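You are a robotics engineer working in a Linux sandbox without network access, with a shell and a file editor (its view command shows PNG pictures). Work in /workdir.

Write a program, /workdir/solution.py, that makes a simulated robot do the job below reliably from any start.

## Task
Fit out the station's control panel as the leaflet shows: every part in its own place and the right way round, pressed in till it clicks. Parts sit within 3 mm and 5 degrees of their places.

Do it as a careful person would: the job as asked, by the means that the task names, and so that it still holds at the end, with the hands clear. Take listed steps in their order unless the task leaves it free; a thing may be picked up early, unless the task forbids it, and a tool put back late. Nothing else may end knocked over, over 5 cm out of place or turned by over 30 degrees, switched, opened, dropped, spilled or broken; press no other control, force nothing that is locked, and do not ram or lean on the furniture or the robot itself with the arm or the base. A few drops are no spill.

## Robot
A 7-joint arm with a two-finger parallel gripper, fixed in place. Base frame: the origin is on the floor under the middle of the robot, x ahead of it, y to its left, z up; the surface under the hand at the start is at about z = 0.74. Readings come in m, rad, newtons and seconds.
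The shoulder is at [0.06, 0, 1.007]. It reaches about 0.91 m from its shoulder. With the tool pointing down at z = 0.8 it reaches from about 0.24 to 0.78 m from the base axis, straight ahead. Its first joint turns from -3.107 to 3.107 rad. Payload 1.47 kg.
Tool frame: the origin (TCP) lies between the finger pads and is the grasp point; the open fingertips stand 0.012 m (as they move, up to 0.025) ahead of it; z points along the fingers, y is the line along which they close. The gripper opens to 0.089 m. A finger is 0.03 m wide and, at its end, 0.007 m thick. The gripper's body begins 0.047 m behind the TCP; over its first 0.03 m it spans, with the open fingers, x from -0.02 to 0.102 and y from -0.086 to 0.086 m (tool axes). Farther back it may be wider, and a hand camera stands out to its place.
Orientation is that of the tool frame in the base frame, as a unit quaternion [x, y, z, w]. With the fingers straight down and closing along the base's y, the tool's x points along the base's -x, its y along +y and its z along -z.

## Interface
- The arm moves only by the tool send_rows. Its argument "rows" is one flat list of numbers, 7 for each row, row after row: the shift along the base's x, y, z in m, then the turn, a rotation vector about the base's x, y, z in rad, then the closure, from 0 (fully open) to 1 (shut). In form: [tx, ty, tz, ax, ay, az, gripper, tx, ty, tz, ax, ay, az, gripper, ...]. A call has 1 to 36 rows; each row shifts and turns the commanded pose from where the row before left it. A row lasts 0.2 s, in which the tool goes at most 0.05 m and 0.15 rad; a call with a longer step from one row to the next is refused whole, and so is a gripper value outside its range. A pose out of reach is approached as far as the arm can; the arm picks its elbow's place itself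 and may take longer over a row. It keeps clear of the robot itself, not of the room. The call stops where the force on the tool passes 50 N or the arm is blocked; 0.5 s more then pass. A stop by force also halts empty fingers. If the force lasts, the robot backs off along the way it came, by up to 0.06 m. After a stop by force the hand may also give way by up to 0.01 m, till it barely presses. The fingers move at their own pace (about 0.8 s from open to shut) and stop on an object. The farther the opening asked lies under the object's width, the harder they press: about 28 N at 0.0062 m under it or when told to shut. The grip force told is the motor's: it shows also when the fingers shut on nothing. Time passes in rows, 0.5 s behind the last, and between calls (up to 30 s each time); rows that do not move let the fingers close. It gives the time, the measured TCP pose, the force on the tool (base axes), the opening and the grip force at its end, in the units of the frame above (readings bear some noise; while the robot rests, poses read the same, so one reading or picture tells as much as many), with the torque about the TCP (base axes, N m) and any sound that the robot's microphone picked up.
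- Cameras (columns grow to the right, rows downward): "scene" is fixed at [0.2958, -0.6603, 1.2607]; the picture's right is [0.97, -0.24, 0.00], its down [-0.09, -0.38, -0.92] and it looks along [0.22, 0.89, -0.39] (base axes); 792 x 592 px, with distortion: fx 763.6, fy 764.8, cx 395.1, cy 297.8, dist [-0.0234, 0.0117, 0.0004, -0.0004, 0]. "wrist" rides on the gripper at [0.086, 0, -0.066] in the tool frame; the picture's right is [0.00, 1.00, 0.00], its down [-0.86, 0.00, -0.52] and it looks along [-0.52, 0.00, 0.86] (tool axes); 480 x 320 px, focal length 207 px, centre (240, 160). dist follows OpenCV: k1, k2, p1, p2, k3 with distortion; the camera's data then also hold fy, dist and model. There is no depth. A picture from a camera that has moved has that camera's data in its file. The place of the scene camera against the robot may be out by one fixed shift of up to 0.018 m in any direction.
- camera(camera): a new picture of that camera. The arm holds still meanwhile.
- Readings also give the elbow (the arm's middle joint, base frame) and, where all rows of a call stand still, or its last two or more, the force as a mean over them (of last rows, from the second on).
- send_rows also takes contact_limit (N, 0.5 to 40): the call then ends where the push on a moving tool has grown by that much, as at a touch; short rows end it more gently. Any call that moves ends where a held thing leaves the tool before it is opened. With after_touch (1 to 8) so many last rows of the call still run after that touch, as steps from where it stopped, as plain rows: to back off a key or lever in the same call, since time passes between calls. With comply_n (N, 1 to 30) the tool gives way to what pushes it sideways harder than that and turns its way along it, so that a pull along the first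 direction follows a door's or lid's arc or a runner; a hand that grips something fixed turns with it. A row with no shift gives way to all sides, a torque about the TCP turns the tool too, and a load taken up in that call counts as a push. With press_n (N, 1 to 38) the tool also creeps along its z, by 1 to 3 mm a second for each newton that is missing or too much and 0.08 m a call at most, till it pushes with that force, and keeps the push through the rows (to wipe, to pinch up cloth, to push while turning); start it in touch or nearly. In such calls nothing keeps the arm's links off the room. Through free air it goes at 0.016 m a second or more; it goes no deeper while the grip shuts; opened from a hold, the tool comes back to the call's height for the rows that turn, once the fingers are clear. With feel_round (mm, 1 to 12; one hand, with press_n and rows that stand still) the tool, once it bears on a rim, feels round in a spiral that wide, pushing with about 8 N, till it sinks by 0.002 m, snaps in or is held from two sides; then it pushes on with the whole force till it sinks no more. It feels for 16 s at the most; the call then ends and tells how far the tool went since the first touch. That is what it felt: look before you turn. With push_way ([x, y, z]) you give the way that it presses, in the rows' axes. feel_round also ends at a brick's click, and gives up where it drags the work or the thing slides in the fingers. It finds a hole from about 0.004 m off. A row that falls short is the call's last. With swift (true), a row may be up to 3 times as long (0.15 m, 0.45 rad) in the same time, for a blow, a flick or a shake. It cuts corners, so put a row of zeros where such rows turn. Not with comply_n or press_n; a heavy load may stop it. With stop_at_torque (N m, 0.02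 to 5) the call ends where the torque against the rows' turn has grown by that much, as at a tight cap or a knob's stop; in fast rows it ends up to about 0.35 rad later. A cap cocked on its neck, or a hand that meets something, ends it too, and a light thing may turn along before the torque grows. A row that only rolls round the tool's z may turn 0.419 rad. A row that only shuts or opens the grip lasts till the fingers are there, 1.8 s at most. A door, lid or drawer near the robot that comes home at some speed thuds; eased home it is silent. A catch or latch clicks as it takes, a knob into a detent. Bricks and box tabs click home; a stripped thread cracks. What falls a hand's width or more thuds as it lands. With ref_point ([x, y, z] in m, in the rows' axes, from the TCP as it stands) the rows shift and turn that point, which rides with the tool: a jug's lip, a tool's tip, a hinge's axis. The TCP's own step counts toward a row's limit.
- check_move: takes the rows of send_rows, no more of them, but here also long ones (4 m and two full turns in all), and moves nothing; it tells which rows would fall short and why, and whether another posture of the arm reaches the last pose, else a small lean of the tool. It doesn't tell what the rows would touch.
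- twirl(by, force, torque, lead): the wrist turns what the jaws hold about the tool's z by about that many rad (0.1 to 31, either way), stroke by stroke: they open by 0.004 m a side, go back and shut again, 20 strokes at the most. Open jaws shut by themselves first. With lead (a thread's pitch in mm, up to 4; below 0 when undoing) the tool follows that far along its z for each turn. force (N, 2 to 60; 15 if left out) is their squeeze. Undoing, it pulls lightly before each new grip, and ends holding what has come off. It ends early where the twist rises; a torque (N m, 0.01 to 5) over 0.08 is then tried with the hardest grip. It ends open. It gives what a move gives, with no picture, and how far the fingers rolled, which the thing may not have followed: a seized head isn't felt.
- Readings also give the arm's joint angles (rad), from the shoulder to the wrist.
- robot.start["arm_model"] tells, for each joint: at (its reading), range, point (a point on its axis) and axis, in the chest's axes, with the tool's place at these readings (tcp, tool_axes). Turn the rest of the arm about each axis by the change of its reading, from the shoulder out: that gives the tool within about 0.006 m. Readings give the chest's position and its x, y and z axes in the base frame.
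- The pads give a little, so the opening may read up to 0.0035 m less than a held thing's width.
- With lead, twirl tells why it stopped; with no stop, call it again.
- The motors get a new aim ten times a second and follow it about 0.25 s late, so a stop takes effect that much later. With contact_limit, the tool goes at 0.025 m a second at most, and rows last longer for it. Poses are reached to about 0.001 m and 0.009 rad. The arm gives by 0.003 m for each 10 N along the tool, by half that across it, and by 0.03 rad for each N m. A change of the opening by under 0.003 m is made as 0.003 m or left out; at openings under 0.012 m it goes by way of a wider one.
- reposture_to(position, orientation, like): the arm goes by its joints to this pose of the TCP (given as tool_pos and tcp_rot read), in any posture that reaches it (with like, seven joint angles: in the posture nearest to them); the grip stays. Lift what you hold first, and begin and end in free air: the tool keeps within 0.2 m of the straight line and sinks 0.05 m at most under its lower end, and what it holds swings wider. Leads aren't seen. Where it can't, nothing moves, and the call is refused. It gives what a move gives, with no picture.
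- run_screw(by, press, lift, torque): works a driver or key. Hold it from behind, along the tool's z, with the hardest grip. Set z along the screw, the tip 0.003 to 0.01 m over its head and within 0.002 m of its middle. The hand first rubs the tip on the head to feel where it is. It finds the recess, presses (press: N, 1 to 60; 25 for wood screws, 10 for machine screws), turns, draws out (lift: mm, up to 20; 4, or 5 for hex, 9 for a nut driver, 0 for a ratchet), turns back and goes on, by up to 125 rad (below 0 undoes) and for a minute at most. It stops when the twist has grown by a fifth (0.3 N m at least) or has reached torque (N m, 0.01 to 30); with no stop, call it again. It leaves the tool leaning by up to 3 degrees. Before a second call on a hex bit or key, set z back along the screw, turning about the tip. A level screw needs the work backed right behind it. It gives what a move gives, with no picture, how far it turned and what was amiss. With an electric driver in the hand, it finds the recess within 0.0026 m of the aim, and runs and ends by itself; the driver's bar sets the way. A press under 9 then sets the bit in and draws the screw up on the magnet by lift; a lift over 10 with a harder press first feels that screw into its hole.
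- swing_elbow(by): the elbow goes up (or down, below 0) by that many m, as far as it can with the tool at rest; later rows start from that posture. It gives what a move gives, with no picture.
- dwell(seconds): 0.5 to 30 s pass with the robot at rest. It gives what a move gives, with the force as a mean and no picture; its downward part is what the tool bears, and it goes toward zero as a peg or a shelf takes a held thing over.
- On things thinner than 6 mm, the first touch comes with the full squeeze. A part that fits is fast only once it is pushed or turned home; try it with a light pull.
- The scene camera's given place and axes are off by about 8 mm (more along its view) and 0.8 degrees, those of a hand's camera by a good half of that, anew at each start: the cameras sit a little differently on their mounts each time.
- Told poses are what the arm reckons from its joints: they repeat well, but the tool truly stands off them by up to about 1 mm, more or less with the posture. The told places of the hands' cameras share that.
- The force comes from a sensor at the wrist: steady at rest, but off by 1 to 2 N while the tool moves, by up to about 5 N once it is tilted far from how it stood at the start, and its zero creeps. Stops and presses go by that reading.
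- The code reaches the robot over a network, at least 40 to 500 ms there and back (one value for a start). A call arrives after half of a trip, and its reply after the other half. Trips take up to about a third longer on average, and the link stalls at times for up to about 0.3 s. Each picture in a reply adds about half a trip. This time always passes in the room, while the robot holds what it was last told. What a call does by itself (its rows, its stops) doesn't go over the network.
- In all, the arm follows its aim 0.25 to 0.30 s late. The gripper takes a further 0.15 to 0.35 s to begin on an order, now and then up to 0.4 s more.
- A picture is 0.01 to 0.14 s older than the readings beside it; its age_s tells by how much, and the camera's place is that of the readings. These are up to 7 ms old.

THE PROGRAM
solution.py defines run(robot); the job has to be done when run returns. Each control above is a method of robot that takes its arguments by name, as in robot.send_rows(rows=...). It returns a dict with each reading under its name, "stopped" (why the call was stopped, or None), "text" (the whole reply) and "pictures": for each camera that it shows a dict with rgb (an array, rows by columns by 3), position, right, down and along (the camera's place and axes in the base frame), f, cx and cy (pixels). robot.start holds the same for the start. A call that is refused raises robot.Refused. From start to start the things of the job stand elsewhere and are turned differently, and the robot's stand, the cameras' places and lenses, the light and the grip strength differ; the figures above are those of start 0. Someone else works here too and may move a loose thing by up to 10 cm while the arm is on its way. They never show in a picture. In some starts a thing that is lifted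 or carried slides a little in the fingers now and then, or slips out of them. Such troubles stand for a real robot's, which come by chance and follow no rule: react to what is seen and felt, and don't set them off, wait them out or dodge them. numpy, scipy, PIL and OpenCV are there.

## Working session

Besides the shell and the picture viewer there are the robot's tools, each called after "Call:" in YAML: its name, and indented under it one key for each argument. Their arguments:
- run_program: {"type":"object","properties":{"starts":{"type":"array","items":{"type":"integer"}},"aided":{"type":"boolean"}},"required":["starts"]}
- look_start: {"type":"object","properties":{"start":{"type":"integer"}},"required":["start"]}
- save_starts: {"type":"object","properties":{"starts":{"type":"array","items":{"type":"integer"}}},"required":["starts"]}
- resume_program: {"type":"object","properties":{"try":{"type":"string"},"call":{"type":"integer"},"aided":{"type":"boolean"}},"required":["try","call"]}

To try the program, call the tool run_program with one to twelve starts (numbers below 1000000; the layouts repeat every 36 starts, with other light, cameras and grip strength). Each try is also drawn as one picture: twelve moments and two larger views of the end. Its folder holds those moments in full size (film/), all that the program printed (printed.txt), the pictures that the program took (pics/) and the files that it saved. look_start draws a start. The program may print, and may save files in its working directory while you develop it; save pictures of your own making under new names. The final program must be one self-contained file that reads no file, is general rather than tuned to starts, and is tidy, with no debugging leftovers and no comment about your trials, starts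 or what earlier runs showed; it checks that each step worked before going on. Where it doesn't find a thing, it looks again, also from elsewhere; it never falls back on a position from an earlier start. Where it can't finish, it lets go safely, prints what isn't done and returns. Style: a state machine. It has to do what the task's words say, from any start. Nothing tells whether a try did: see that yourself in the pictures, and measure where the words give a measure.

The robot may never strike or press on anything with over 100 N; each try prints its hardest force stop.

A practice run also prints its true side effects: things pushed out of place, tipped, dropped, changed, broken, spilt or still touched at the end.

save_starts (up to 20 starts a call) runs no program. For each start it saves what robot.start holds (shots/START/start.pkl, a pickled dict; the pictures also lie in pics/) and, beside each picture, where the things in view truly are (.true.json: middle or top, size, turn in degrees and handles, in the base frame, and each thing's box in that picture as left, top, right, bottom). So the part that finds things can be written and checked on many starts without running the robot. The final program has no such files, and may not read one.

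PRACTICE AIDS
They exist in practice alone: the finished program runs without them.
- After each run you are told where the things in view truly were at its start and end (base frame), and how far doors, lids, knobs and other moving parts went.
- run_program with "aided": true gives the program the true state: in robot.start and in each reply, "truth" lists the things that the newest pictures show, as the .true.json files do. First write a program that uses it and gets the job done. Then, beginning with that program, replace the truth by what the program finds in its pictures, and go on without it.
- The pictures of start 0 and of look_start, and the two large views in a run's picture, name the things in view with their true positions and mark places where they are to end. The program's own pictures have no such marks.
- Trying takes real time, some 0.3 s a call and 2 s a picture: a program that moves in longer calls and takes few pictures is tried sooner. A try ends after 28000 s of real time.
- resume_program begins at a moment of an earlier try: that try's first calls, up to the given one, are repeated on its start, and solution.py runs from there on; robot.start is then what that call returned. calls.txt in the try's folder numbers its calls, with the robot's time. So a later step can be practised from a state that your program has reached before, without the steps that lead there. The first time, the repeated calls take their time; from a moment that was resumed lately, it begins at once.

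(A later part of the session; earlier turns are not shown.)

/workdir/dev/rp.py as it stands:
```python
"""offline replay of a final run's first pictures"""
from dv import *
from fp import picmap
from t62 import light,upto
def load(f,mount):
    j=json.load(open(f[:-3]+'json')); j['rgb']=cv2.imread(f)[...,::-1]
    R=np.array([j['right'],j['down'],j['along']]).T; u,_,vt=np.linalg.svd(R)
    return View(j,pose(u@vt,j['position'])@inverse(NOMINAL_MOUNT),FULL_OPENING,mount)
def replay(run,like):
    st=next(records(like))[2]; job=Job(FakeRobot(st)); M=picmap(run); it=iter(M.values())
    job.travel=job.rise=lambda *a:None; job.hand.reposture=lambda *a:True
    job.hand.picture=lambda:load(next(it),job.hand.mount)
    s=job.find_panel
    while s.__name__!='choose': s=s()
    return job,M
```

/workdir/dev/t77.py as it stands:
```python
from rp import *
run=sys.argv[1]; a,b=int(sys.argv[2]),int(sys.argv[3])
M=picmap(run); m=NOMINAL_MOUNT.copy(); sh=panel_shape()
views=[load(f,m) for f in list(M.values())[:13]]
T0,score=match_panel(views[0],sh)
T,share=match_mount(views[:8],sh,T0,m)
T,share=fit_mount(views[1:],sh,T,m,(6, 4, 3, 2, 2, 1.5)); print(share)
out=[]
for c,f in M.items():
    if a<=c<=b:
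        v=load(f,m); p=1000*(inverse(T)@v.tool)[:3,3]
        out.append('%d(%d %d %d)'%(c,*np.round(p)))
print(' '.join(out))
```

View /workdir/v/a.png

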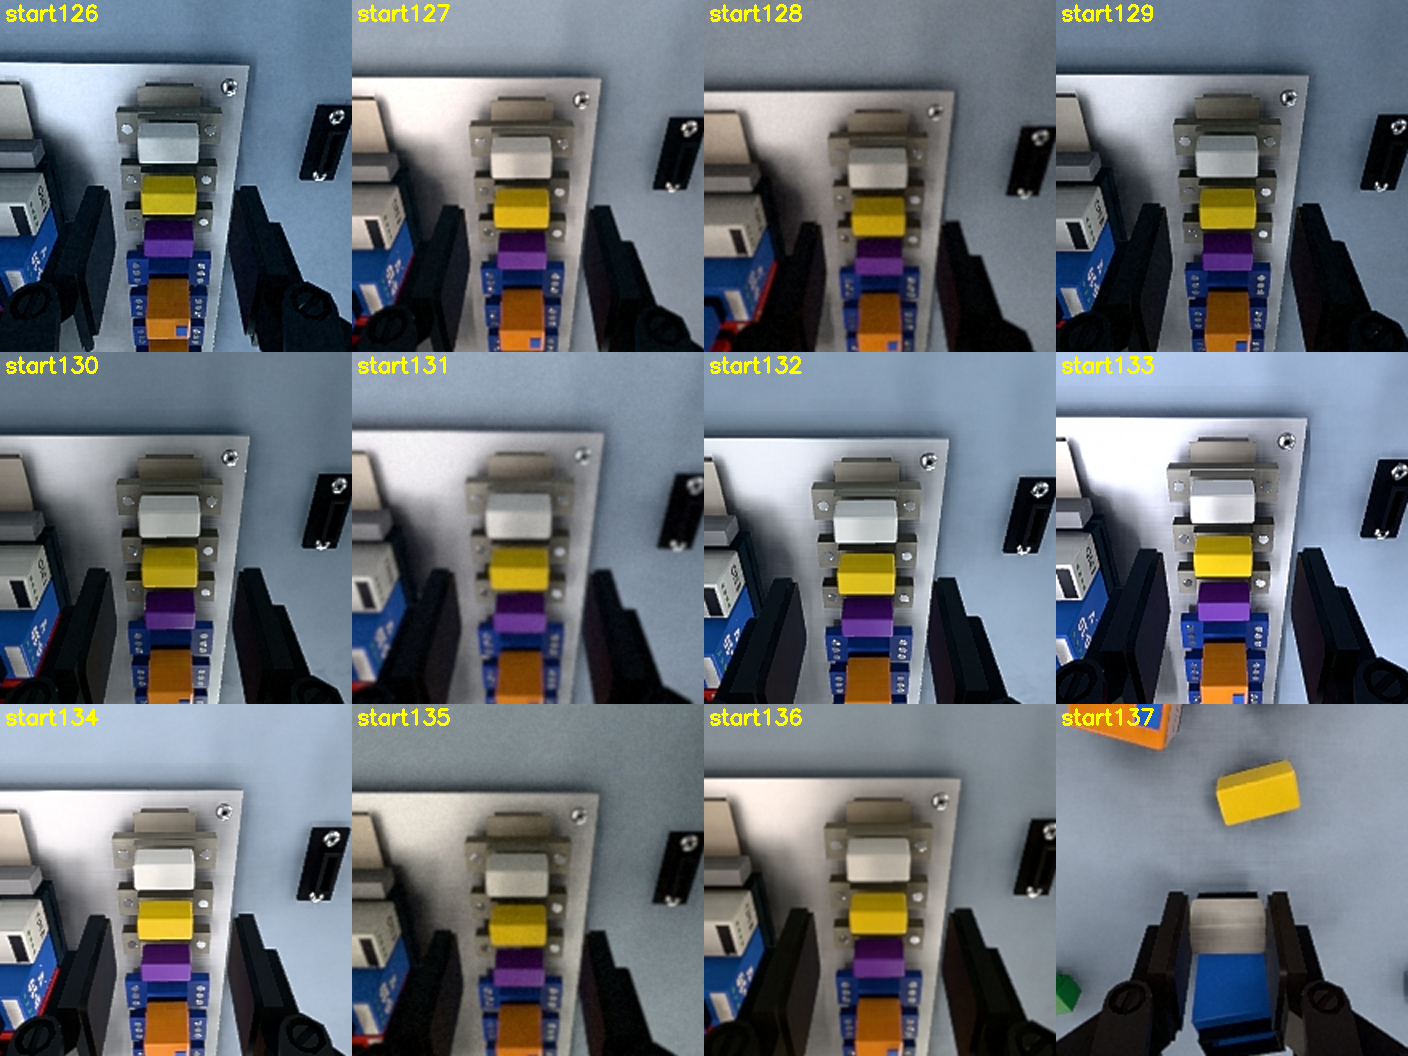

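Call:
run_program:
  starts: [137,138,139,140,141,142,143,144,146,147,148,173]

```text
start 137: the program ran to its end; ended at 3020 s after 1262 calls; force stops 0; side effects: none; picture: runs/036_start137/film.png
truly, at the start (base frame, m): power module middle [0.328, 0.346, 0.761], turned 99.0 degrees; processor module middle [0.277, 0.576, 0.761], turned -131.0 degrees; input module middle [0.444, 0.647, 0.754], turned 1.0 degrees; output module middle [0.385, 0.727, 0.754], turned -66.0 degrees; analogue module middle [0.137, 0.6, 0.754], turned 134.0 degrees; end module middle [0.249, 0.466, 0.752], turned 166.0 degrees; orange terminal block middle [0.736, 0.314, 0.748], turned 174.0 degrees; green terminal block middle [0.604, 0.061, 0.748], turned 121.0 degrees; red terminal block middle [0.399, 0.3, 0.748], turned 0.0 degrees; blue terminal block middle [0.841, 0.128, 0.748], turned 31.0 degrees; memory card middle [0.456, 0.244, 0.76], turned -45.0 degrees; plug-in relay middle [0.693, 0.352, 0.751], turned -114.0 degrees; plug-in relay middle [0.691, 0.245, 0.751], turned 65.0 degrees; plug-in relay middle [0.778, 0.192, 0.751], turned 161.0 degrees; plug-in relay middle [0.606, 0.136, 0.751], turned 137.0 degrees; purple fuse carrier middle [0.503, 0.216, 0.747], turned 32.0 degrees
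truly, at the end (base frame, m): power module middle [0.47, 0.516, 0.796], turned -45.0 degrees; processor module middle [0.501, 0.485, 0.799], turned -45.0 degrees; input module middle [0.527, 0.459, 0.796], turned -45.0 degrees; output module middle [0.548, 0.438, 0.796], turned -45.0 degrees; analogue module middle [0.569, 0.416, 0.796], turned -45.0 degrees; end module middle [0.589, 0.397, 0.784], turned -45.0 degrees; orange terminal block middle [0.473, 0.52, 0.834], turned -45.0 degrees; green terminal block middle [0.53, 0.462, 0.834], turned -45.0 degrees; red terminal block middle [0.552, 0.441, 0.834], turned -45.0 degrees; blue terminal block middle [0.573, 0.42, 0.834], turned -45.0 degrees; memory card middle [0.504, 0.489, 0.837], turned -45.0 degrees; plug-in relay middle [0.373, 0.474, 0.792], turned -45.0 degrees; plug-in relay middle [0.693, 0.274, 0.751], turned 136.0 degrees; plug-in relay middle [0.462, 0.385, 0.792], turned -45.0 degrees; plug-in relay middle [0.402, 0.445, 0.792], turned -45.0 degrees; purple fuse carrier middle [0.499, 0.348, 0.781], turned -45.0 degrees
Not fitted: relay 3

start 138: the program ran to its end; ended at 1329 s after 664 calls; force stops 0; side effects: none; picture: runs/036_start138/film.png
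truly, at the start (base frame, m): power module middle [0.162, 0.429, 0.761], turned 162.0 degrees; processor module middle [0.198, 0.531, 0.761], turned 86.0 degrees; input module middle [0.124, 0.6, 0.754], turned 9.0 degrees; output module middle [0.066, 0.614, 0.754], turned -81.0 degrees; analogue module middle [0.092, 0.502, 0.754], turned -28.0 degrees; end module middle [0.37, 0.572, 0.752], turned 59.0 degrees; orange terminal block middle [0.321, 0.244, 0.748], turned 116.0 degrees; green terminal block middle [0.821, 0.154, 0.748], turned -113.0 degrees; red terminal block middle [0.632, 0.29, 0.748], turned -90.0 degrees; blue terminal block middle [0.712, 0.104, 0.748], turned -66.0 degrees; memory card middle [0.421, 0.209, 0.76], turned -45.0 degrees; plug-in relay middle [0.289, 0.302, 0.751], turned 55.0 degrees; plug-in relay middle [0.779, 0.319, 0.751], turned 63.0 degrees; plug-in relay middle [0.654, 0.227, 0.751], turned 90.0 degrees; plug-in relay middle [0.497, 0.16, 0.751], turned 55.0 degrees; purple fuse carrier middle [0.783, 0.07, 0.747], turned -29.0 degrees
truly, at the end (base frame, m): power module middle [0.434, 0.481, 0.797], turned -45.0 degrees; processor module middle [0.465, 0.45, 0.799], turned -45.0 degrees; input module middle [0.491, 0.423, 0.796], turned -45.0 degrees; output module middle [0.513, 0.402, 0.796], turned -45.0 degrees; analogue module middle [0.534, 0.381, 0.796], turned -45.0 degrees; end module middle [0.554, 0.361, 0.783], turned -45.0 degrees; orange terminal block middle [0.438, 0.484, 0.834], turned -45.0 degrees; green terminal block middle [0.495, 0.427, 0.834], turned -45.0 degrees; red terminal block middle [0.516, 0.406, 0.834], turned -45.0 degrees; blue terminal block middle [0.537, 0.385, 0.834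], turned -45.0 degrees; memory card middle [0.469, 0.454, 0.837], turned -45.0 degrees; plug-in relay middle [0.367, 0.409, 0.792], turned -45.0 degrees; plug-in relay middle [0.397, 0.38, 0.792], turned -45.0 degrees; plug-in relay middle [0.337, 0.439, 0.792], turned -45.0 degrees; plug-in relay middle [0.426, 0.35, 0.792], turned -45.0 degrees; purple fuse carrier middle [0.463, 0.313, 0.781], turned -45.0 degrees
The panel is fitted out.

start 139: the program ran to its end; ended at 1494 s after 630 calls; force stops 0; side effects: none; picture: runs/036_start139/film.png
truly, at the start (base frame, m): power module middle [0.527, 0.193, 0.761], turned -125.0 degrees; processor module middle [0.566, 0.298, 0.761], turned 156.0 degrees; input module middle [0.327, 0.302, 0.754], turned -135.0 degrees; output module middle [0.357, 0.02, 0.754], turned -163.0 degrees; analogue module middle [0.326, 0.12, 0.754], turned -117.0 degrees; end module middle [0.463, 0.377, 0.752], turned -37.0 degrees; orange terminal block middle [0.299, -0.174, 0.748], turned -87.0 degrees; green terminal block middle [0.702, -0.178, 0.748], turned 0.0 degrees; red terminal block middle [0.64, -0.346, 0.748], turned 69.0 degrees; blue terminal block middle [0.37, -0.294, 0.748], turned 98.0 degrees; memory card middle [0.345, -0.1, 0.76], turned -90.0 degrees; plug-in relay middle [0.424, -0.404, 0.751], turned 175.0 degrees; plug-in relay middle [0.367, -0.152, 0.751], turned 18.0 degrees; plug-in relay middle [0.526, -0.315, 0.751], turned 42.0 degrees; plug-in relay middle [0.484, -0.201, 0.751], turned -33.0 degrees; purple fuse carrier middle [0.41, -0.474, 0.747], turned -113.0 degrees
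truly, at the end (base frame, m): power module middle [0.547, 0.083, 0.797], turned -90.0 degrees; processor module middle [0.547, 0.039, 0.799], turned -90.0 degrees; input module middle [0.547, 0.002, 0.797], turned -90.0 degrees; output module middle [0.547, -0.028, 0.796], turned -90.0 degrees; analogue module middle [0.547, -0.058, 0.797], turned -90.0 degrees; end module middle [0.547, -0.086, 0.784], turned -90.0 degrees; orange terminal block middle [0.552, 0.083, 0.834], turned -91.0 degrees; green terminal block middle [0.552, 0.002, 0.834], turned -90.0 degrees; red terminal block middle [0.552, -0.028, 0.834], turned -90.0 degrees; blue terminal block middle [0.552, -0.058, 0.834], turned -90.0 degrees; memory card middle [0.552, 0.04, 0.837], turned -90.0 degrees; plug-in relay middle [0.449, 0.122, 0.792], turned -90.0 degrees; plug-in relay middle [0.449, 0.08, 0.792], turned -90.0 degrees; plug-in relay middle [0.449, -0.004, 0.792], turned -90.0 degrees; plug-in relay middle [0.449, 0.038, 0.792], turned -90.0 degrees; purple fuse carrier middle [0.449, -0.056, 0.781], turned -90.0 degrees
The panel is fitted out.

start 140: the program ran to its end; ended at 1513 s after 752 calls; force stops 0; side effects: none; picture: runs/036_start140/film.png
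truly, at the start (base frame, m): power module middle [0.189, 0.597, 0.761], turned -27.0 degrees; processor module middle [0.358, 0.369, 0.761], turned -58.0 degrees; input module middle [0.306, 0.784, 0.754], turned -60.0 degrees; output module middle [0.319, 0.631, 0.754], turned -97.0 degrees; analogue module middle [0.23, 0.504, 0.754], turned -84.0 degrees; end module middle [0.381, 0.692, 0.752], turned 29.0 degrees; orange terminal block middle [0.741, 0.044, 0.748], turned 6.0 degrees; green terminal block middle [0.529, 0.229, 0.748], turned -179.0 degrees; red terminal block middle [0.782, 0.14, 0.748], turned 42.0 degrees; blue terminal block middle [0.347, 0.284, 0.748], turned -61.0 degrees; memory card middle [0.421, 0.279, 0.76], turned -45.0 degrees; plug-in relay middle [0.713, 0.299, 0.751], turned -27.0 degrees; plug-in relay middle [0.575, 0.27, 0.751], turned 144.0 degrees; plug-in relay middle [0.653, 0.173, 0.751], turned 129.0 degrees; plug-in relay middle [0.63, 0.035, 0.751], turned -126.0 degrees; purple fuse carrier middle [0.635, 0.327, 0.747], turned -73.0 degrees
truly, at the end (base frame, m): power module middle [0.434, 0.551, 0.796], turned -45.0 degrees; processor module middle [0.465, 0.521, 0.799], turned -45.0 degrees; input module middle [0.491, 0.494, 0.796], turned -45.0 degrees; output module middle [0.513, 0.473, 0.797], turned -45.0 degrees; analogue module middle [0.534, 0.452, 0.796], turned -45.0 degrees; end module middle [0.554, 0.432, 0.784], turned -45.0 degrees; orange terminal block middle [0.438, 0.555, 0.834], turned -45.0 degrees; green terminal block middle [0.495, 0.498, 0.834], turned -45.0 degrees; red terminal block middle [0.516, 0.476, 0.834], turned -45.0 degrees; blue terminal block middle [0.537, 0.455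, 0.834], turned -45.0 degrees; memory card middle [0.468, 0.525, 0.838], turned -45.0 degrees; plug-in relay middle [0.397, 0.45, 0.792], turned -45.0 degrees; plug-in relay middle [0.367, 0.48, 0.792], turned -45.0 degrees; plug-in relay middle [0.426, 0.421, 0.793], turned -45.0 degrees; plug-in relay middle [0.337, 0.51, 0.792], turned -45.0 degrees; purple fuse carrier middle [0.463, 0.384, 0.781], turned -45.0 degrees
The panel is fitted out.

start 141: the program ran to its end; ended at 1417 s after 689 calls; force stops 0; side effects: none; picture: runs/036_start141/film.png
truly, at the start (base frame, m): power module middle [0.609, 0.295, 0.761], turned -97.0 degrees; processor module middle [0.282, 0.388, 0.761], turned 166.0 degrees; input module middle [0.418, 0.327, 0.754], turned -100.0 degrees; output module middle [0.463, 0.483, 0.754], turned 83.0 degrees; analogue module middle [0.322, 0.188, 0.754], turned 93.0 degrees; end module middle [0.493, 0.371, 0.752], turned 31.0 degrees; orange terminal block middle [0.479, -0.137, 0.748], turned -52.0 degrees; green terminal block middle [0.547, -0.156, 0.748], turned 110.0 degrees; red terminal block middle [0.435, -0.309, 0.748], turned -2.0 degrees; blue terminal block middle [0.527, -0.3, 0.748], turned -49.0 degrees; memory card middle [0.345, -0.05, 0.76], turned -90.0 degrees; plug-in relay middle [0.374, 0.006, 0.751], turned 90.0 degrees; plug-in relay middle [0.362, 0.064, 0.751], turned 168.0 degrees; plug-in relay middle [0.67, -0.272, 0.751], turned -4.0 degrees; plug-in relay middle [0.364, -0.241, 0.751], turned -88.0 degrees; purple fuse carrier middle [0.32, -0.338, 0.747], turned -174.0 degrees
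truly, at the end (base frame, m): power module middle [0.547, 0.133, 0.797], turned -90.0 degrees; processor module middle [0.547, 0.089, 0.799], turned -90.0 degrees; input module middle [0.547, 0.052, 0.797], turned -90.0 degrees; output module middle [0.547, 0.022, 0.796], turned -90.0 degrees; analogue module middle [0.547, -0.008, 0.797], turned -90.0 degrees; end module middle [0.547, -0.036, 0.784], turned -90.0 degrees; orange terminal block middle [0.552, 0.133, 0.834], turned -90.0 degrees; green terminal block middle [0.552, 0.052, 0.834], turned -90.0 degrees; red terminal block middle [0.552, 0.022, 0.834], turned -90.0 degrees; blue terminal block middle [0.552, -0.008, 0.833], turned -90.0 degrees; memory card middle [0.552, 0.089, 0.837], turned -90.0 degrees; plug-in relay middle [0.449, 0.172, 0.792], turned -90.0 degrees; plug-in relay middle [0.449, 0.13, 0.792], turned -90.0 degrees; plug-in relay middle [0.449, 0.046, 0.792], turned -90.0 degrees; plug-in relay middle [0.449, 0.088, 0.792], turned -90.0 degrees; purple fuse carrier middle [0.449, -0.006, 0.781], turned -90.0 degrees
The panel is fitted out.

start 142: the program ran to its end; ended at 1374 s after 659 calls; force stops 0; side effects: none; picture: runs/036_start142/film.png
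truly, at the start (base frame, m): power module middle [0.144, 0.692, 0.761], turned 38.0 degrees; processor module middle [0.212, 0.592, 0.761], turned -27.0 degrees; input module middle [0.278, 0.695, 0.754], turned 29.0 degrees; output module middle [0.392, 0.665, 0.754], turned 75.0 degrees; analogue module middle [0.095, 0.606, 0.754], turned -60.0 degrees; end module middle [0.278, 0.472, 0.752], turned -149.0 degrees; orange terminal block middle [0.492, 0.226, 0.748], turned -158.0 degrees; green terminal block middle [0.592, 0.07, 0.748], turned -90.0 degrees; red terminal block middle [0.383, 0.32, 0.748], turned -169.0 degrees; blue terminal block middle [0.64, 0.282, 0.748], turned -38.0 degrees; memory card middle [0.421, 0.279, 0.76], turned -45.0 degrees; plug-in relay middle [0.317, 0.356, 0.751], turned 133.0 degrees; plug-in relay middle [0.737, -0.011, 0.751], turned 115.0 degrees; plug-in relay middle [0.36, 0.26, 0.751], turned 91.0 degrees; plug-in relay middle [0.707, 0.111, 0.751], turned 132.0 degrees; purple fuse carrier middle [0.698, 0.325, 0.747], turned -2.0 degrees
truly, at the end (base frame, m): power module middle [0.434, 0.551, 0.796], turned -45.0 degrees; processor module middle [0.465, 0.521, 0.799], turned -45.0 degrees; input module middle [0.492, 0.494, 0.796], turned -45.0 degrees; output module middle [0.513, 0.473, 0.796], turned -45.0 degrees; analogue module middle [0.534, 0.452, 0.796], turned -45.0 degrees; end module middle [0.554, 0.432, 0.784], turned -45.0 degrees; orange terminal block middle [0.438, 0.555, 0.834], turned -45.0 degrees; green terminal block middle [0.495, 0.498, 0.834], turned -45.0 degrees; red terminal block middle [0.516, 0.476, 0.834], turned -45.0 degrees; blue terminal block middle [0.538, 0.455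, 0.834], turned -45.0 degrees; memory card middle [0.468, 0.525, 0.837], turned -45.0 degrees; plug-in relay middle [0.337, 0.51, 0.792], turned -45.0 degrees; plug-in relay middle [0.367, 0.48, 0.792], turned -45.0 degrees; plug-in relay middle [0.426, 0.421, 0.792], turned -45.0 degrees; plug-in relay middle [0.397, 0.45, 0.792], turned -45.0 degrees; purple fuse carrier middle [0.463, 0.384, 0.781], turned -45.0 degrees
The panel is fitted out.

start 143: the program ran to its end; ended at 1610 s after 828 calls; force stops 0; side effects: none; picture: runs/036_start143/film.png
truly, at the start (base frame, m): power module middle [0.21, 0.294, 0.761], turned 129.0 degrees; processor module middle [0.245, 0.668, 0.761], turned 146.0 degrees; input module middle [0.174, 0.487, 0.754], turned 53.0 degrees; output module middle [0.317, 0.468, 0.754], turned -81.0 degrees; analogue module middle [0.353, 0.233, 0.754], turned -11.0 degrees; end module middle [0.273, 0.552, 0.752], turned 147.0 degrees; orange terminal block middle [0.621, 0.09, 0.748], turned -84.0 degrees; green terminal block middle [0.681, -0.078, 0.748], turned -33.0 degrees; red terminal block middle [0.574, 0.152, 0.748], turned -38.0 degrees; blue terminal block middle [0.535, 0.046, 0.748], turned -179.0 degrees; memory card middle [0.421, 0.138, 0.76], turned -45.0 degrees; plug-in relay middle [0.447, 0.161, 0.752], turned 71.0 degrees; plug-in relay middle [0.775, -0.093, 0.751], turned 122.0 degrees; plug-in relay middle [0.464, 0.062, 0.751], turned 7.0 degrees; plug-in relay middle [0.679, 0.055, 0.751], turned 133.0 degrees; purple fuse carrier middle [0.743, 0.111, 0.747], turned -15.0 degrees
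truly, at the end (base frame, m): power module middle [0.434, 0.41, 0.796], turned -45.0 degrees; processor module middle [0.465, 0.379, 0.799], turned -44.0 degrees; input module middle [0.492, 0.353, 0.796], turned -45.0 degrees; output module middle [0.513, 0.332, 0.797], turned -45.0 degrees; analogue module middle [0.534, 0.31, 0.796], turned -45.0 degrees; end module middle [0.554, 0.29, 0.784], turned -45.0 degrees; orange terminal block middle [0.438, 0.413, 0.834], turned -45.0 degrees; green terminal block middle [0.495, 0.356, 0.834], turned -45.0 degrees; red terminal block middle [0.516, 0.335, 0.834], turned -45.0 degrees; blue terminal block middle [0.537, 0.314, 0.834], turned -45.0 degrees; memory card middle [0.436, 0.192, 0.748], turned -45.0 degrees; plug-in relay middle [0.426, 0.279, 0.792], turned -45.0 degrees; plug-in relay middle [0.397, 0.309, 0.792], turned -45.0 degrees; plug-in relay middle [0.367, 0.339, 0.792], turned -45.0 degrees; plug-in relay middle [0.337, 0.368, 0.792], turned -45.0 degrees; purple fuse carrier middle [0.463, 0.242, 0.781], turned -45.0 degrees
Not fitted: memory card

start 144: the program ran to its end; ended at 1303 s after 615 calls; force stops 0; side effects: none; picture: runs/036_start144/film.png
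truly, at the start (base frame, m): power module middle [0.377, 0.52, 0.761], turned 92.0 degrees; processor module middle [0.146, 0.579, 0.761], turned 25.0 degrees; input module middle [0.307, 0.68, 0.754], turned 144.0 degrees; output module middle [0.195, 0.381, 0.754], turned -105.0 degrees; analogue module middle [0.297, 0.26, 0.754], turned -47.0 degrees; end module middle [0.259, 0.487, 0.752], turned 105.0 degrees; orange terminal block middle [0.507, 0.122, 0.748], turned -124.0 degrees; green terminal block middle [0.711, -0.037, 0.748], turned 98.0 degrees; red terminal block middle [0.673, 0.151, 0.748], turned -92.0 degrees; blue terminal block middle [0.468, 0.084, 0.748], turned 8.0 degrees; memory card middle [0.421, 0.138, 0.76], turned -45.0 degrees; plug-in relay middle [0.374, 0.199, 0.751], turned 166.0 degrees; plug-in relay middle [0.488, -0.004, 0.751], turned -73.0 degrees; plug-in relay middle [0.648, 0.004, 0.751], turned -76.0 degrees; plug-in relay middle [0.443, 0.17, 0.751], turned 128.0 degrees; purple fuse carrier middle [0.563, 0.166, 0.747], turned -177.0 degrees
truly, at the end (base frame, m): power module middle [0.434, 0.41, 0.797], turned -45.0 degrees; processor module middle [0.465, 0.379, 0.799], turned -45.0 degrees; input module middle [0.491, 0.353, 0.796], turned -45.0 degrees; output module middle [0.513, 0.332, 0.796], turned -45.0 degrees; analogue module middle [0.534, 0.31, 0.797], turned -45.0 degrees; end module middle [0.554, 0.29, 0.784], turned -45.0 degrees; orange terminal block middle [0.438, 0.414, 0.834], turned -45.0 degrees; green terminal block middle [0.495, 0.356, 0.834], turned -45.0 degrees; red terminal block middle [0.516, 0.335, 0.834], turned -45.0 degrees; blue terminal block middle [0.538, 0.314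, 0.834], turned -45.0 degrees; memory card middle [0.469, 0.383, 0.837], turned -45.0 degrees; plug-in relay middle [0.337, 0.368, 0.792], turned -45.0 degrees; plug-in relay middle [0.397, 0.309, 0.792], turned -45.0 degrees; plug-in relay middle [0.367, 0.339, 0.792], turned -45.0 degrees; plug-in relay middle [0.426, 0.279, 0.792], turned -45.0 degrees; purple fuse carrier middle [0.463, 0.242, 0.781], turned -45.0 degrees
The panel is fitted out.

start 146: the program ran to its end; ended at 1329 s after 650 calls; force stops 0; side effects: none; picture: runs/036_start146/film.png
truly, at the start (base frame, m): power module middle [0.267, 0.765, 0.761], turned -31.0 degrees; processor module middle [0.171, 0.706, 0.761], turned -29.0 degrees; input module middle [0.123, 0.469, 0.754], turned -126.0 degrees; output module middle [0.225, 0.526, 0.754], turned -5.0 degrees; analogue module middle [0.302, 0.626, 0.754], turned 159.0 degrees; end module middle [0.253, 0.341, 0.752], turned -7.0 degrees; orange terminal block middle [0.632, 0.281, 0.748], turned 9.0 degrees; green terminal block middle [0.692, 0.368, 0.748], turned 47.0 degrees; red terminal block middle [0.562, 0.154, 0.748], turned 122.0 degrees; blue terminal block middle [0.495, 0.164, 0.748], turned -20.0 degrees; memory card middle [0.385, 0.244, 0.76], turned -45.0 degrees; plug-in relay middle [0.596, 0.348, 0.751], turned -147.0 degrees; plug-in relay middle [0.524, 0.247, 0.751], turned -54.0 degrees; plug-in relay middle [0.735, 0.13, 0.751], turned -151.0 degrees; plug-in relay middle [0.648, 0.163, 0.751], turned 103.0 degrees; purple fuse carrier middle [0.798, 0.376, 0.747], turned 176.0 degrees
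truly, at the end (base frame, m): power module middle [0.399, 0.516, 0.796], turned -45.0 degrees; processor module middle [0.43, 0.485, 0.799], turned -45.0 degrees; input module middle [0.456, 0.459, 0.796], turned -45.0 degrees; output module middle [0.477, 0.438, 0.796], turned -45.0 degrees; analogue module middle [0.499, 0.416, 0.796], turned -45.0 degrees; end module middle [0.518, 0.397, 0.783], turned -45.0 degrees; orange terminal block middle [0.402, 0.52, 0.834], turned -45.0 degrees; green terminal block middle [0.46, 0.462, 0.834], turned -45.0 degrees; red terminal block middle [0.481, 0.441, 0.834], turned -45.0 degrees; blue terminal block middle [0.502, 0.42, 0.834], turned -45.0 degrees; memory card middle [0.434, 0.489, 0.837], turned -45.0 degrees; plug-in relay middle [0.361, 0.415, 0.792], turned -45.0 degrees; plug-in relay middle [0.391, 0.385, 0.792], turned -45.0 degrees; plug-in relay middle [0.302, 0.474, 0.792], turned -45.0 degrees; plug-in relay middle [0.332, 0.445, 0.792], turned -45.0 degrees; purple fuse carrier middle [0.428, 0.348, 0.781], turned -45.0 degrees
The panel is fitted out.

start 147: the program ran to its end; ended at 1284 s after 633 calls; force stops 0; side effects: none; picture: runs/036_start147/film.png
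truly, at the start (base frame, m): power module middle [0.346, 0.278, 0.761], turned 179.0 degrees; processor module middle [0.342, 0.02, 0.761], turned -77.0 degrees; input module middle [0.533, 0.263, 0.754], turned -19.0 degrees; output module middle [0.318, -0.116, 0.754], turned 100.0 degrees; analogue module middle [0.348, 0.156, 0.754], turned 9.0 degrees; end module middle [0.576, 0.158, 0.752], turned -170.0 degrees; orange terminal block middle [0.366, -0.513, 0.748], turned 71.0 degrees; green terminal block middle [0.45, -0.283, 0.748], turned -135.0 degrees; red terminal block middle [0.331, -0.407, 0.748], turned -146.0 degrees; blue terminal block middle [0.624, -0.317, 0.748], turned -45.0 degrees; memory card middle [0.345, -0.2, 0.76], turned -90.0 degrees; plug-in relay middle [0.612, -0.483, 0.751], turned 121.0 degrees; plug-in relay middle [0.396, -0.371, 0.751], turned 176.0 degrees; plug-in relay middle [0.304, -0.219, 0.751], turned 173.0 degrees; plug-in relay middle [0.668, -0.252, 0.751], turned -178.0 degrees; purple fuse carrier middle [0.348, -0.297, 0.747], turned -12.0 degrees
truly, at the end (base frame, m): power module middle [0.547, -0.017, 0.796], turned -90.0 degrees; processor module middle [0.547, -0.061, 0.799], turned -90.0 degrees; input module middle [0.547, -0.098, 0.797], turned -90.0 degrees; output module middle [0.547, -0.128, 0.796], turned -90.0 degrees; analogue module middle [0.547, -0.158, 0.797], turned -90.0 degrees; end module middle [0.547, -0.186, 0.784], turned -90.0 degrees; orange terminal block middle [0.552, -0.017, 0.834], turned -90.0 degrees; green terminal block middle [0.552, -0.098, 0.834], turned -90.0 degrees; red terminal block middle [0.552, -0.128, 0.834], turned -90.0 degrees; blue terminal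 block middle [0.552, -0.158, 0.834], turned -90.0 degrees; memory card middle [0.552, -0.061, 0.837], turned -90.0 degrees; plug-in relay middle [0.449, -0.062, 0.792], turned -90.0 degrees; plug-in relay middle [0.449, -0.02, 0.792], turned -90.0 degrees; plug-in relay middle [0.449, -0.104, 0.792], turned -90.0 degrees; plug-in relay middle [0.449, 0.022, 0.792], turned -90.0 degrees; purple fuse carrier middle [0.449, -0.156, 0.781], turned -90.0 degrees
The panel is fitted out.

start 148: the program ran to its end; ended at 1413 s after 664 calls; force stops 0; side effects: none; picture: runs/036_start148/film.png
truly, at the start (base frame, m): power module middle [0.21, 0.382, 0.761], turned -137.0 degrees; processor module middle [0.082, 0.643, 0.761], turned 45.0 degrees; input module middle [0.513, 0.552, 0.754], turned 53.0 degrees; output module middle [0.138, 0.495, 0.754], turned -153.0 degrees; analogue module middle [0.299, 0.284, 0.754], turned -130.0 degrees; end module middle [0.232, 0.635, 0.752], turned -36.0 degrees; orange terminal block middle [0.587, 0.262, 0.748], turned -40.0 degrees; green terminal block middle [0.77, 0.251, 0.748], turned -42.0 degrees; red terminal block middle [0.435, 0.164, 0.748], turned -157.0 degrees; blue terminal block middle [0.647, 0.121, 0.748], turned 127.0 degrees; memory card middle [0.385, 0.244, 0.76], turned -45.0 degrees; plug-in relay middle [0.551, 0.141, 0.751], turned 42.0 degrees; plug-in relay middle [0.731, 0.282, 0.751], turned -155.0 degrees; plug-in relay middle [0.471, 0.223, 0.751], turned -155.0 degrees; plug-in relay middle [0.647, 0.196, 0.751], turned 46.0 degrees; purple fuse carrier middle [0.348, 0.327, 0.747], turned 36.0 degrees
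truly, at the end (base frame, m): power module middle [0.399, 0.516, 0.796], turned -45.0 degrees; processor module middle [0.43, 0.485, 0.799], turned -45.0 degrees; input module middle [0.456, 0.459, 0.796], turned -45.0 degrees; output module middle [0.477, 0.438, 0.796], turned -45.0 degrees; analogue module middle [0.499, 0.416, 0.796], turned -45.0 degrees; end module middle [0.518, 0.397, 0.783], turned -45.0 degrees; orange terminal block middle [0.402, 0.52, 0.834], turned -45.0 degrees; green terminal block middle [0.46, 0.462, 0.834], turned -45.0 degrees; red terminal block middle [0.481, 0.441, 0.834], turned -45.0 degrees; blue terminal block middle [0.502, 0.42, 0.834], turned -45.0 degrees; memory card middle [0.433, 0.489, 0.837], turned -45.0 degrees; plug-in relay middle [0.302, 0.475, 0.793], turned -45.0 degrees; plug-in relay middle [0.332, 0.445, 0.792], turned -45.0 degrees; plug-in relay middle [0.361, 0.415, 0.792], turned -45.0 degrees; plug-in relay middle [0.391, 0.386, 0.793], turned -45.0 degrees; purple fuse carrier middle [0.428, 0.348, 0.781], turned -45.0 degrees
The panel is fitted out.

start 173: the program ran to its end; ended at 1392 s after 627 calls; force stops 0; side effects: none; picture: runs/036_start173/film.png
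truly, at the start (base frame, m): power module middle [0.328, 0.346, 0.761], turned 99.0 degrees; processor module middle [0.277, 0.576, 0.761], turned -131.0 degrees; input module middle [0.444, 0.647, 0.754], turned 1.0 degrees; output module middle [0.385, 0.727, 0.754], turned -66.0 degrees; analogue module middle [0.137, 0.6, 0.754], turned 134.0 degrees; end module middle [0.249, 0.466, 0.752], turned 166.0 degrees; orange terminal block middle [0.736, 0.314, 0.748], turned 174.0 degrees; green terminal block middle [0.604, 0.061, 0.748], turned 121.0 degrees; red terminal block middle [0.399, 0.3, 0.748], turned 0.0 degrees; blue terminal block middle [0.841, 0.128, 0.748], turned 31.0 degrees; memory card middle [0.456, 0.244, 0.76], turned -45.0 degrees; plug-in relay middle [0.693, 0.352, 0.751], turned -114.0 degrees; plug-in relay middle [0.691, 0.245, 0.751], turned 65.0 degrees; plug-in relay middle [0.778, 0.192, 0.751], turned 161.0 degrees; plug-in relay middle [0.606, 0.136, 0.751], turned 137.0 degrees; purple fuse carrier middle [0.503, 0.216, 0.747], turned 32.0 degrees
truly, at the end (base frame, m): power module middle [0.47, 0.516, 0.796], turned -45.0 degrees; processor module middle [0.501, 0.485, 0.799], turned -45.0 degrees; input module middle [0.527, 0.459, 0.797], turned -45.0 degrees; output module middle [0.548, 0.438, 0.796], turned -45.0 degrees; analogue module middle [0.569, 0.416, 0.796], turned -45.0 degrees; end module middle [0.589, 0.397, 0.783], turned -45.0 degrees; orange terminal block middle [0.473, 0.52, 0.834], turned -45.0 degrees; green terminal block middle [0.531, 0.462, 0.834], turned -45.0 degrees; red terminal block middle [0.551, 0.441, 0.834], turned -45.0 degrees; blue terminal block middle [0.573, 0.42, 0.834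], turned -45.0 degrees; memory card middle [0.504, 0.489, 0.837], turned -45.0 degrees; plug-in relay middle [0.432, 0.415, 0.792], turned -45.0 degrees; plug-in relay middle [0.402, 0.445, 0.792], turned -45.0 degrees; plug-in relay middle [0.462, 0.385, 0.792], turned -45.0 degrees; plug-in relay middle [0.373, 0.474, 0.792], turned -45.0 degrees; purple fuse carrier middle [0.499, 0.348, 0.781], turned -45.0 degrees
The panel is fitted out.
```

```bash
cd /workdir && cat dev/fp.py; rm -f v/a.png; python dev/fp.py 034_start134 517 522 529 534 540 545 551 556 787 793; python dev/t77.py 036_start137 400 1262 | cut -c1-3500
```

```text
"""fp.py RUN CALL... : montage of a final run's wrist pictures by call number"""
import cv2,numpy as np,json,glob,sys,os
def picmap(run):
    calls=[int(l.split()[0]) for l in open(f'runs/{run}/calls.txt') if l.split()[-1]=='camera']
    files=sorted(glob.glob(f'runs/{run}/pics/*_wrist.png'),key=lambda f:int(os.path.basename(f).split('_')[0]))[1:]
    return dict(zip(calls,files))
if __name__=='__main__':
    M=picmap(sys.argv[1]); ims=[]
    for n in map(int,sys.argv[2:]):
        im=cv2.imread(M[n]); cv2.putText(im,str(n),(5,20),0,0.7,(0,255,255),2); ims.append(im)
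        j=json.load(open(M[n][:-3]+'json')); print(n,M[n],np.round(j['position'],3),np.round(j['along'],2))
    while len(ims)%3: ims.append(ims[0]*0)
    cv2.imwrite('v/a.png',np.vstack([np.hstack(ims[i:i+3]) for i in range(0,len(ims),3)]))
517 runs/034_start134/pics/570_wrist.png [0.858 0.278 0.924] [-0.07  0.02 -1.  ]
522 runs/034_start134/pics/575_wrist.png [0.672 0.311 0.896] [ 0.03 -0.06 -1.  ]
529 runs/034_start134/pics/582_wrist.png [0.768 0.317 0.889] [-0.45 -0.26 -0.86]
534 runs/034_start134/pics/588_wrist.png [0.754 0.336 0.86 ] [-0.36 -0.37 -0.86]
540 runs/034_start134/pics/594_wrist.png [0.754 0.336 0.887] [-0.36 -0.37 -0.86]
545 runs/034_start134/pics/599_wrist.png [0.754 0.335 0.858] [-0.37 -0.37 -0.86]
551 runs/034_start134/pics/605_wrist.png [0.754 0.335 0.887] [-0.36 -0.37 -0.86]
556 runs/034_start134/pics/610_wrist.png [0.754 0.335 0.858] [-0.36 -0.37 -0.86]
787 runs/034_start134/pics/847_wrist.png [0.754 0.336 0.857] [-0.37 -0.37 -0.86]
793 runs/034_start134/pics/853_wrist.png [0.754 0.335 0.887] [-0.36 -0.37 -0.86]
0.8615798687286659
405(-122 -59 94) 407(-122 -60 85) 416(-120 -65 126) 418(275 -135 86) 423(414 -76 54) 430(399 -61 100) 435(-80 -60 93) 437(-80 -60 85) 446(-79 -65 126) 448(265 3 82) 453(246 25 53) 459(245 25 81) 464(246 24 51) 470(246 24 82) 475(246 25 52) 481(245 25 82) 486(246 24 52) 492(246 24 82) 497(246 25 53) 503(246 24 82) 508(246 25 53) 514(246 24 82) 519(246 25 52) 525(246 25 83) 530(246 25 53) 536(246 24 83) 541(246 25 54) 547(246 24 83) 552(246 25 53) 558(246 24 82) 563(246 25 53) 569(246 24 82) 574(246 25 53) 580(245 25 83) 585(246 25 53) 591(246 24 82) 596(246 25 53) 602(245 24 82) 607(246 25 52) 613(246 24 82) 618(245 25 52) 624(246 25 82) 629(246 24 53) 635(246 25 82) 640(246 24 53) 646(246 24 82) 651(245 25 54) 657(245 24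 82) 662(245 25 53) 668(246 25 82) 673(246 25 53) 679(246 24 82) 684(246 25 53) 690(246 24 82) 695(245 24 53) 701(246 25 82) 706(246 25 53) 712(245 25 82) 717(246 24 52) 723(246 25 82) 728(246 24 53) 734(245 24 82) 739(246 26 53) 745(246 25 82) 750(245 24 53) 756(246 25 83) 761(245 25 53) 767(246 24 82) 772(246 24 52) 778(246 25 83) 783(246 25 53) 789(245 24 82) 794(245 25 52) 800(245 25 82) 805(246 24 54) 811(246 24 82) 816(246 25 52) 822(246 24 82) 827(246 24 53) 833(245 25 82) 838(246 25 53) 844(246 25 82) 849(246 25 52) 855(246 24 83) 860(246 25 53) 866(246 25 82) 871(245 24 53) 877(245 24 83) 882(246 25 54) 888(246 24 82) 893(246 24 53) 899(245 25 82) 904(246 25 53) 910(246 25 83) 915(245 25 52) 921(246 25 82) 926(246 24 53) 932(246 24 82) 937(246 25 53) 943(246 25 82) 948(246 24 52) 954(245 24 82) 959(246 25 53) 965(246 25 82) 970(246 24 52) 976(246 24 82) 981(246 25 53) 987(246 25 83) 992(245 25 53) 998(246 25 82) 1003(246 24 52) 1009(246 25 82) 1014(246 25 53) 1020(246 25 82) 1025(246 25 53) 1031(246 25 82) 1036(246 25 53) 1042(246 24 83) 1047(246 24 53) 1053(246 25 82) 1058(246 25 52) 1064(246 25 83) 1069(246 25 53) 1075(246 24 82) 1080(245 25 53) 1086(246 24 82) 1091(246 25 52) 1097(246 25 82) 1102(245 25 52) 1108(347 19 87) 1113(346 -42 65) 1120(331 -27 99) 1126(5 -60 93) 1128(5 -60 85) 1137(5 -65 125) 1139(162 -153 86) 1144(334 -36 58) 1151(313 -31 87) 1156(347 -43 56) 1163(331 -27 97) 1169(56 -60 89) 1171(57 -60 81) 1179(56 -63 122) 1181(180 -28 88) 1186(337 -31 59) 1192(315 -18 87) 1197(347 -44 55) 1204(331 -27 98) 1210(91 -60 89) 1212(91 -60 81) 1220(90 -64 122) 1222(260 -79 83) 1227(347 -44 54) 1233(330 -40 87) 1238(365 -61 56) 1245(347 -44 97) 1251(124 -60 89) 1253(124 -60 81) 1261(124 -63 122)
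```

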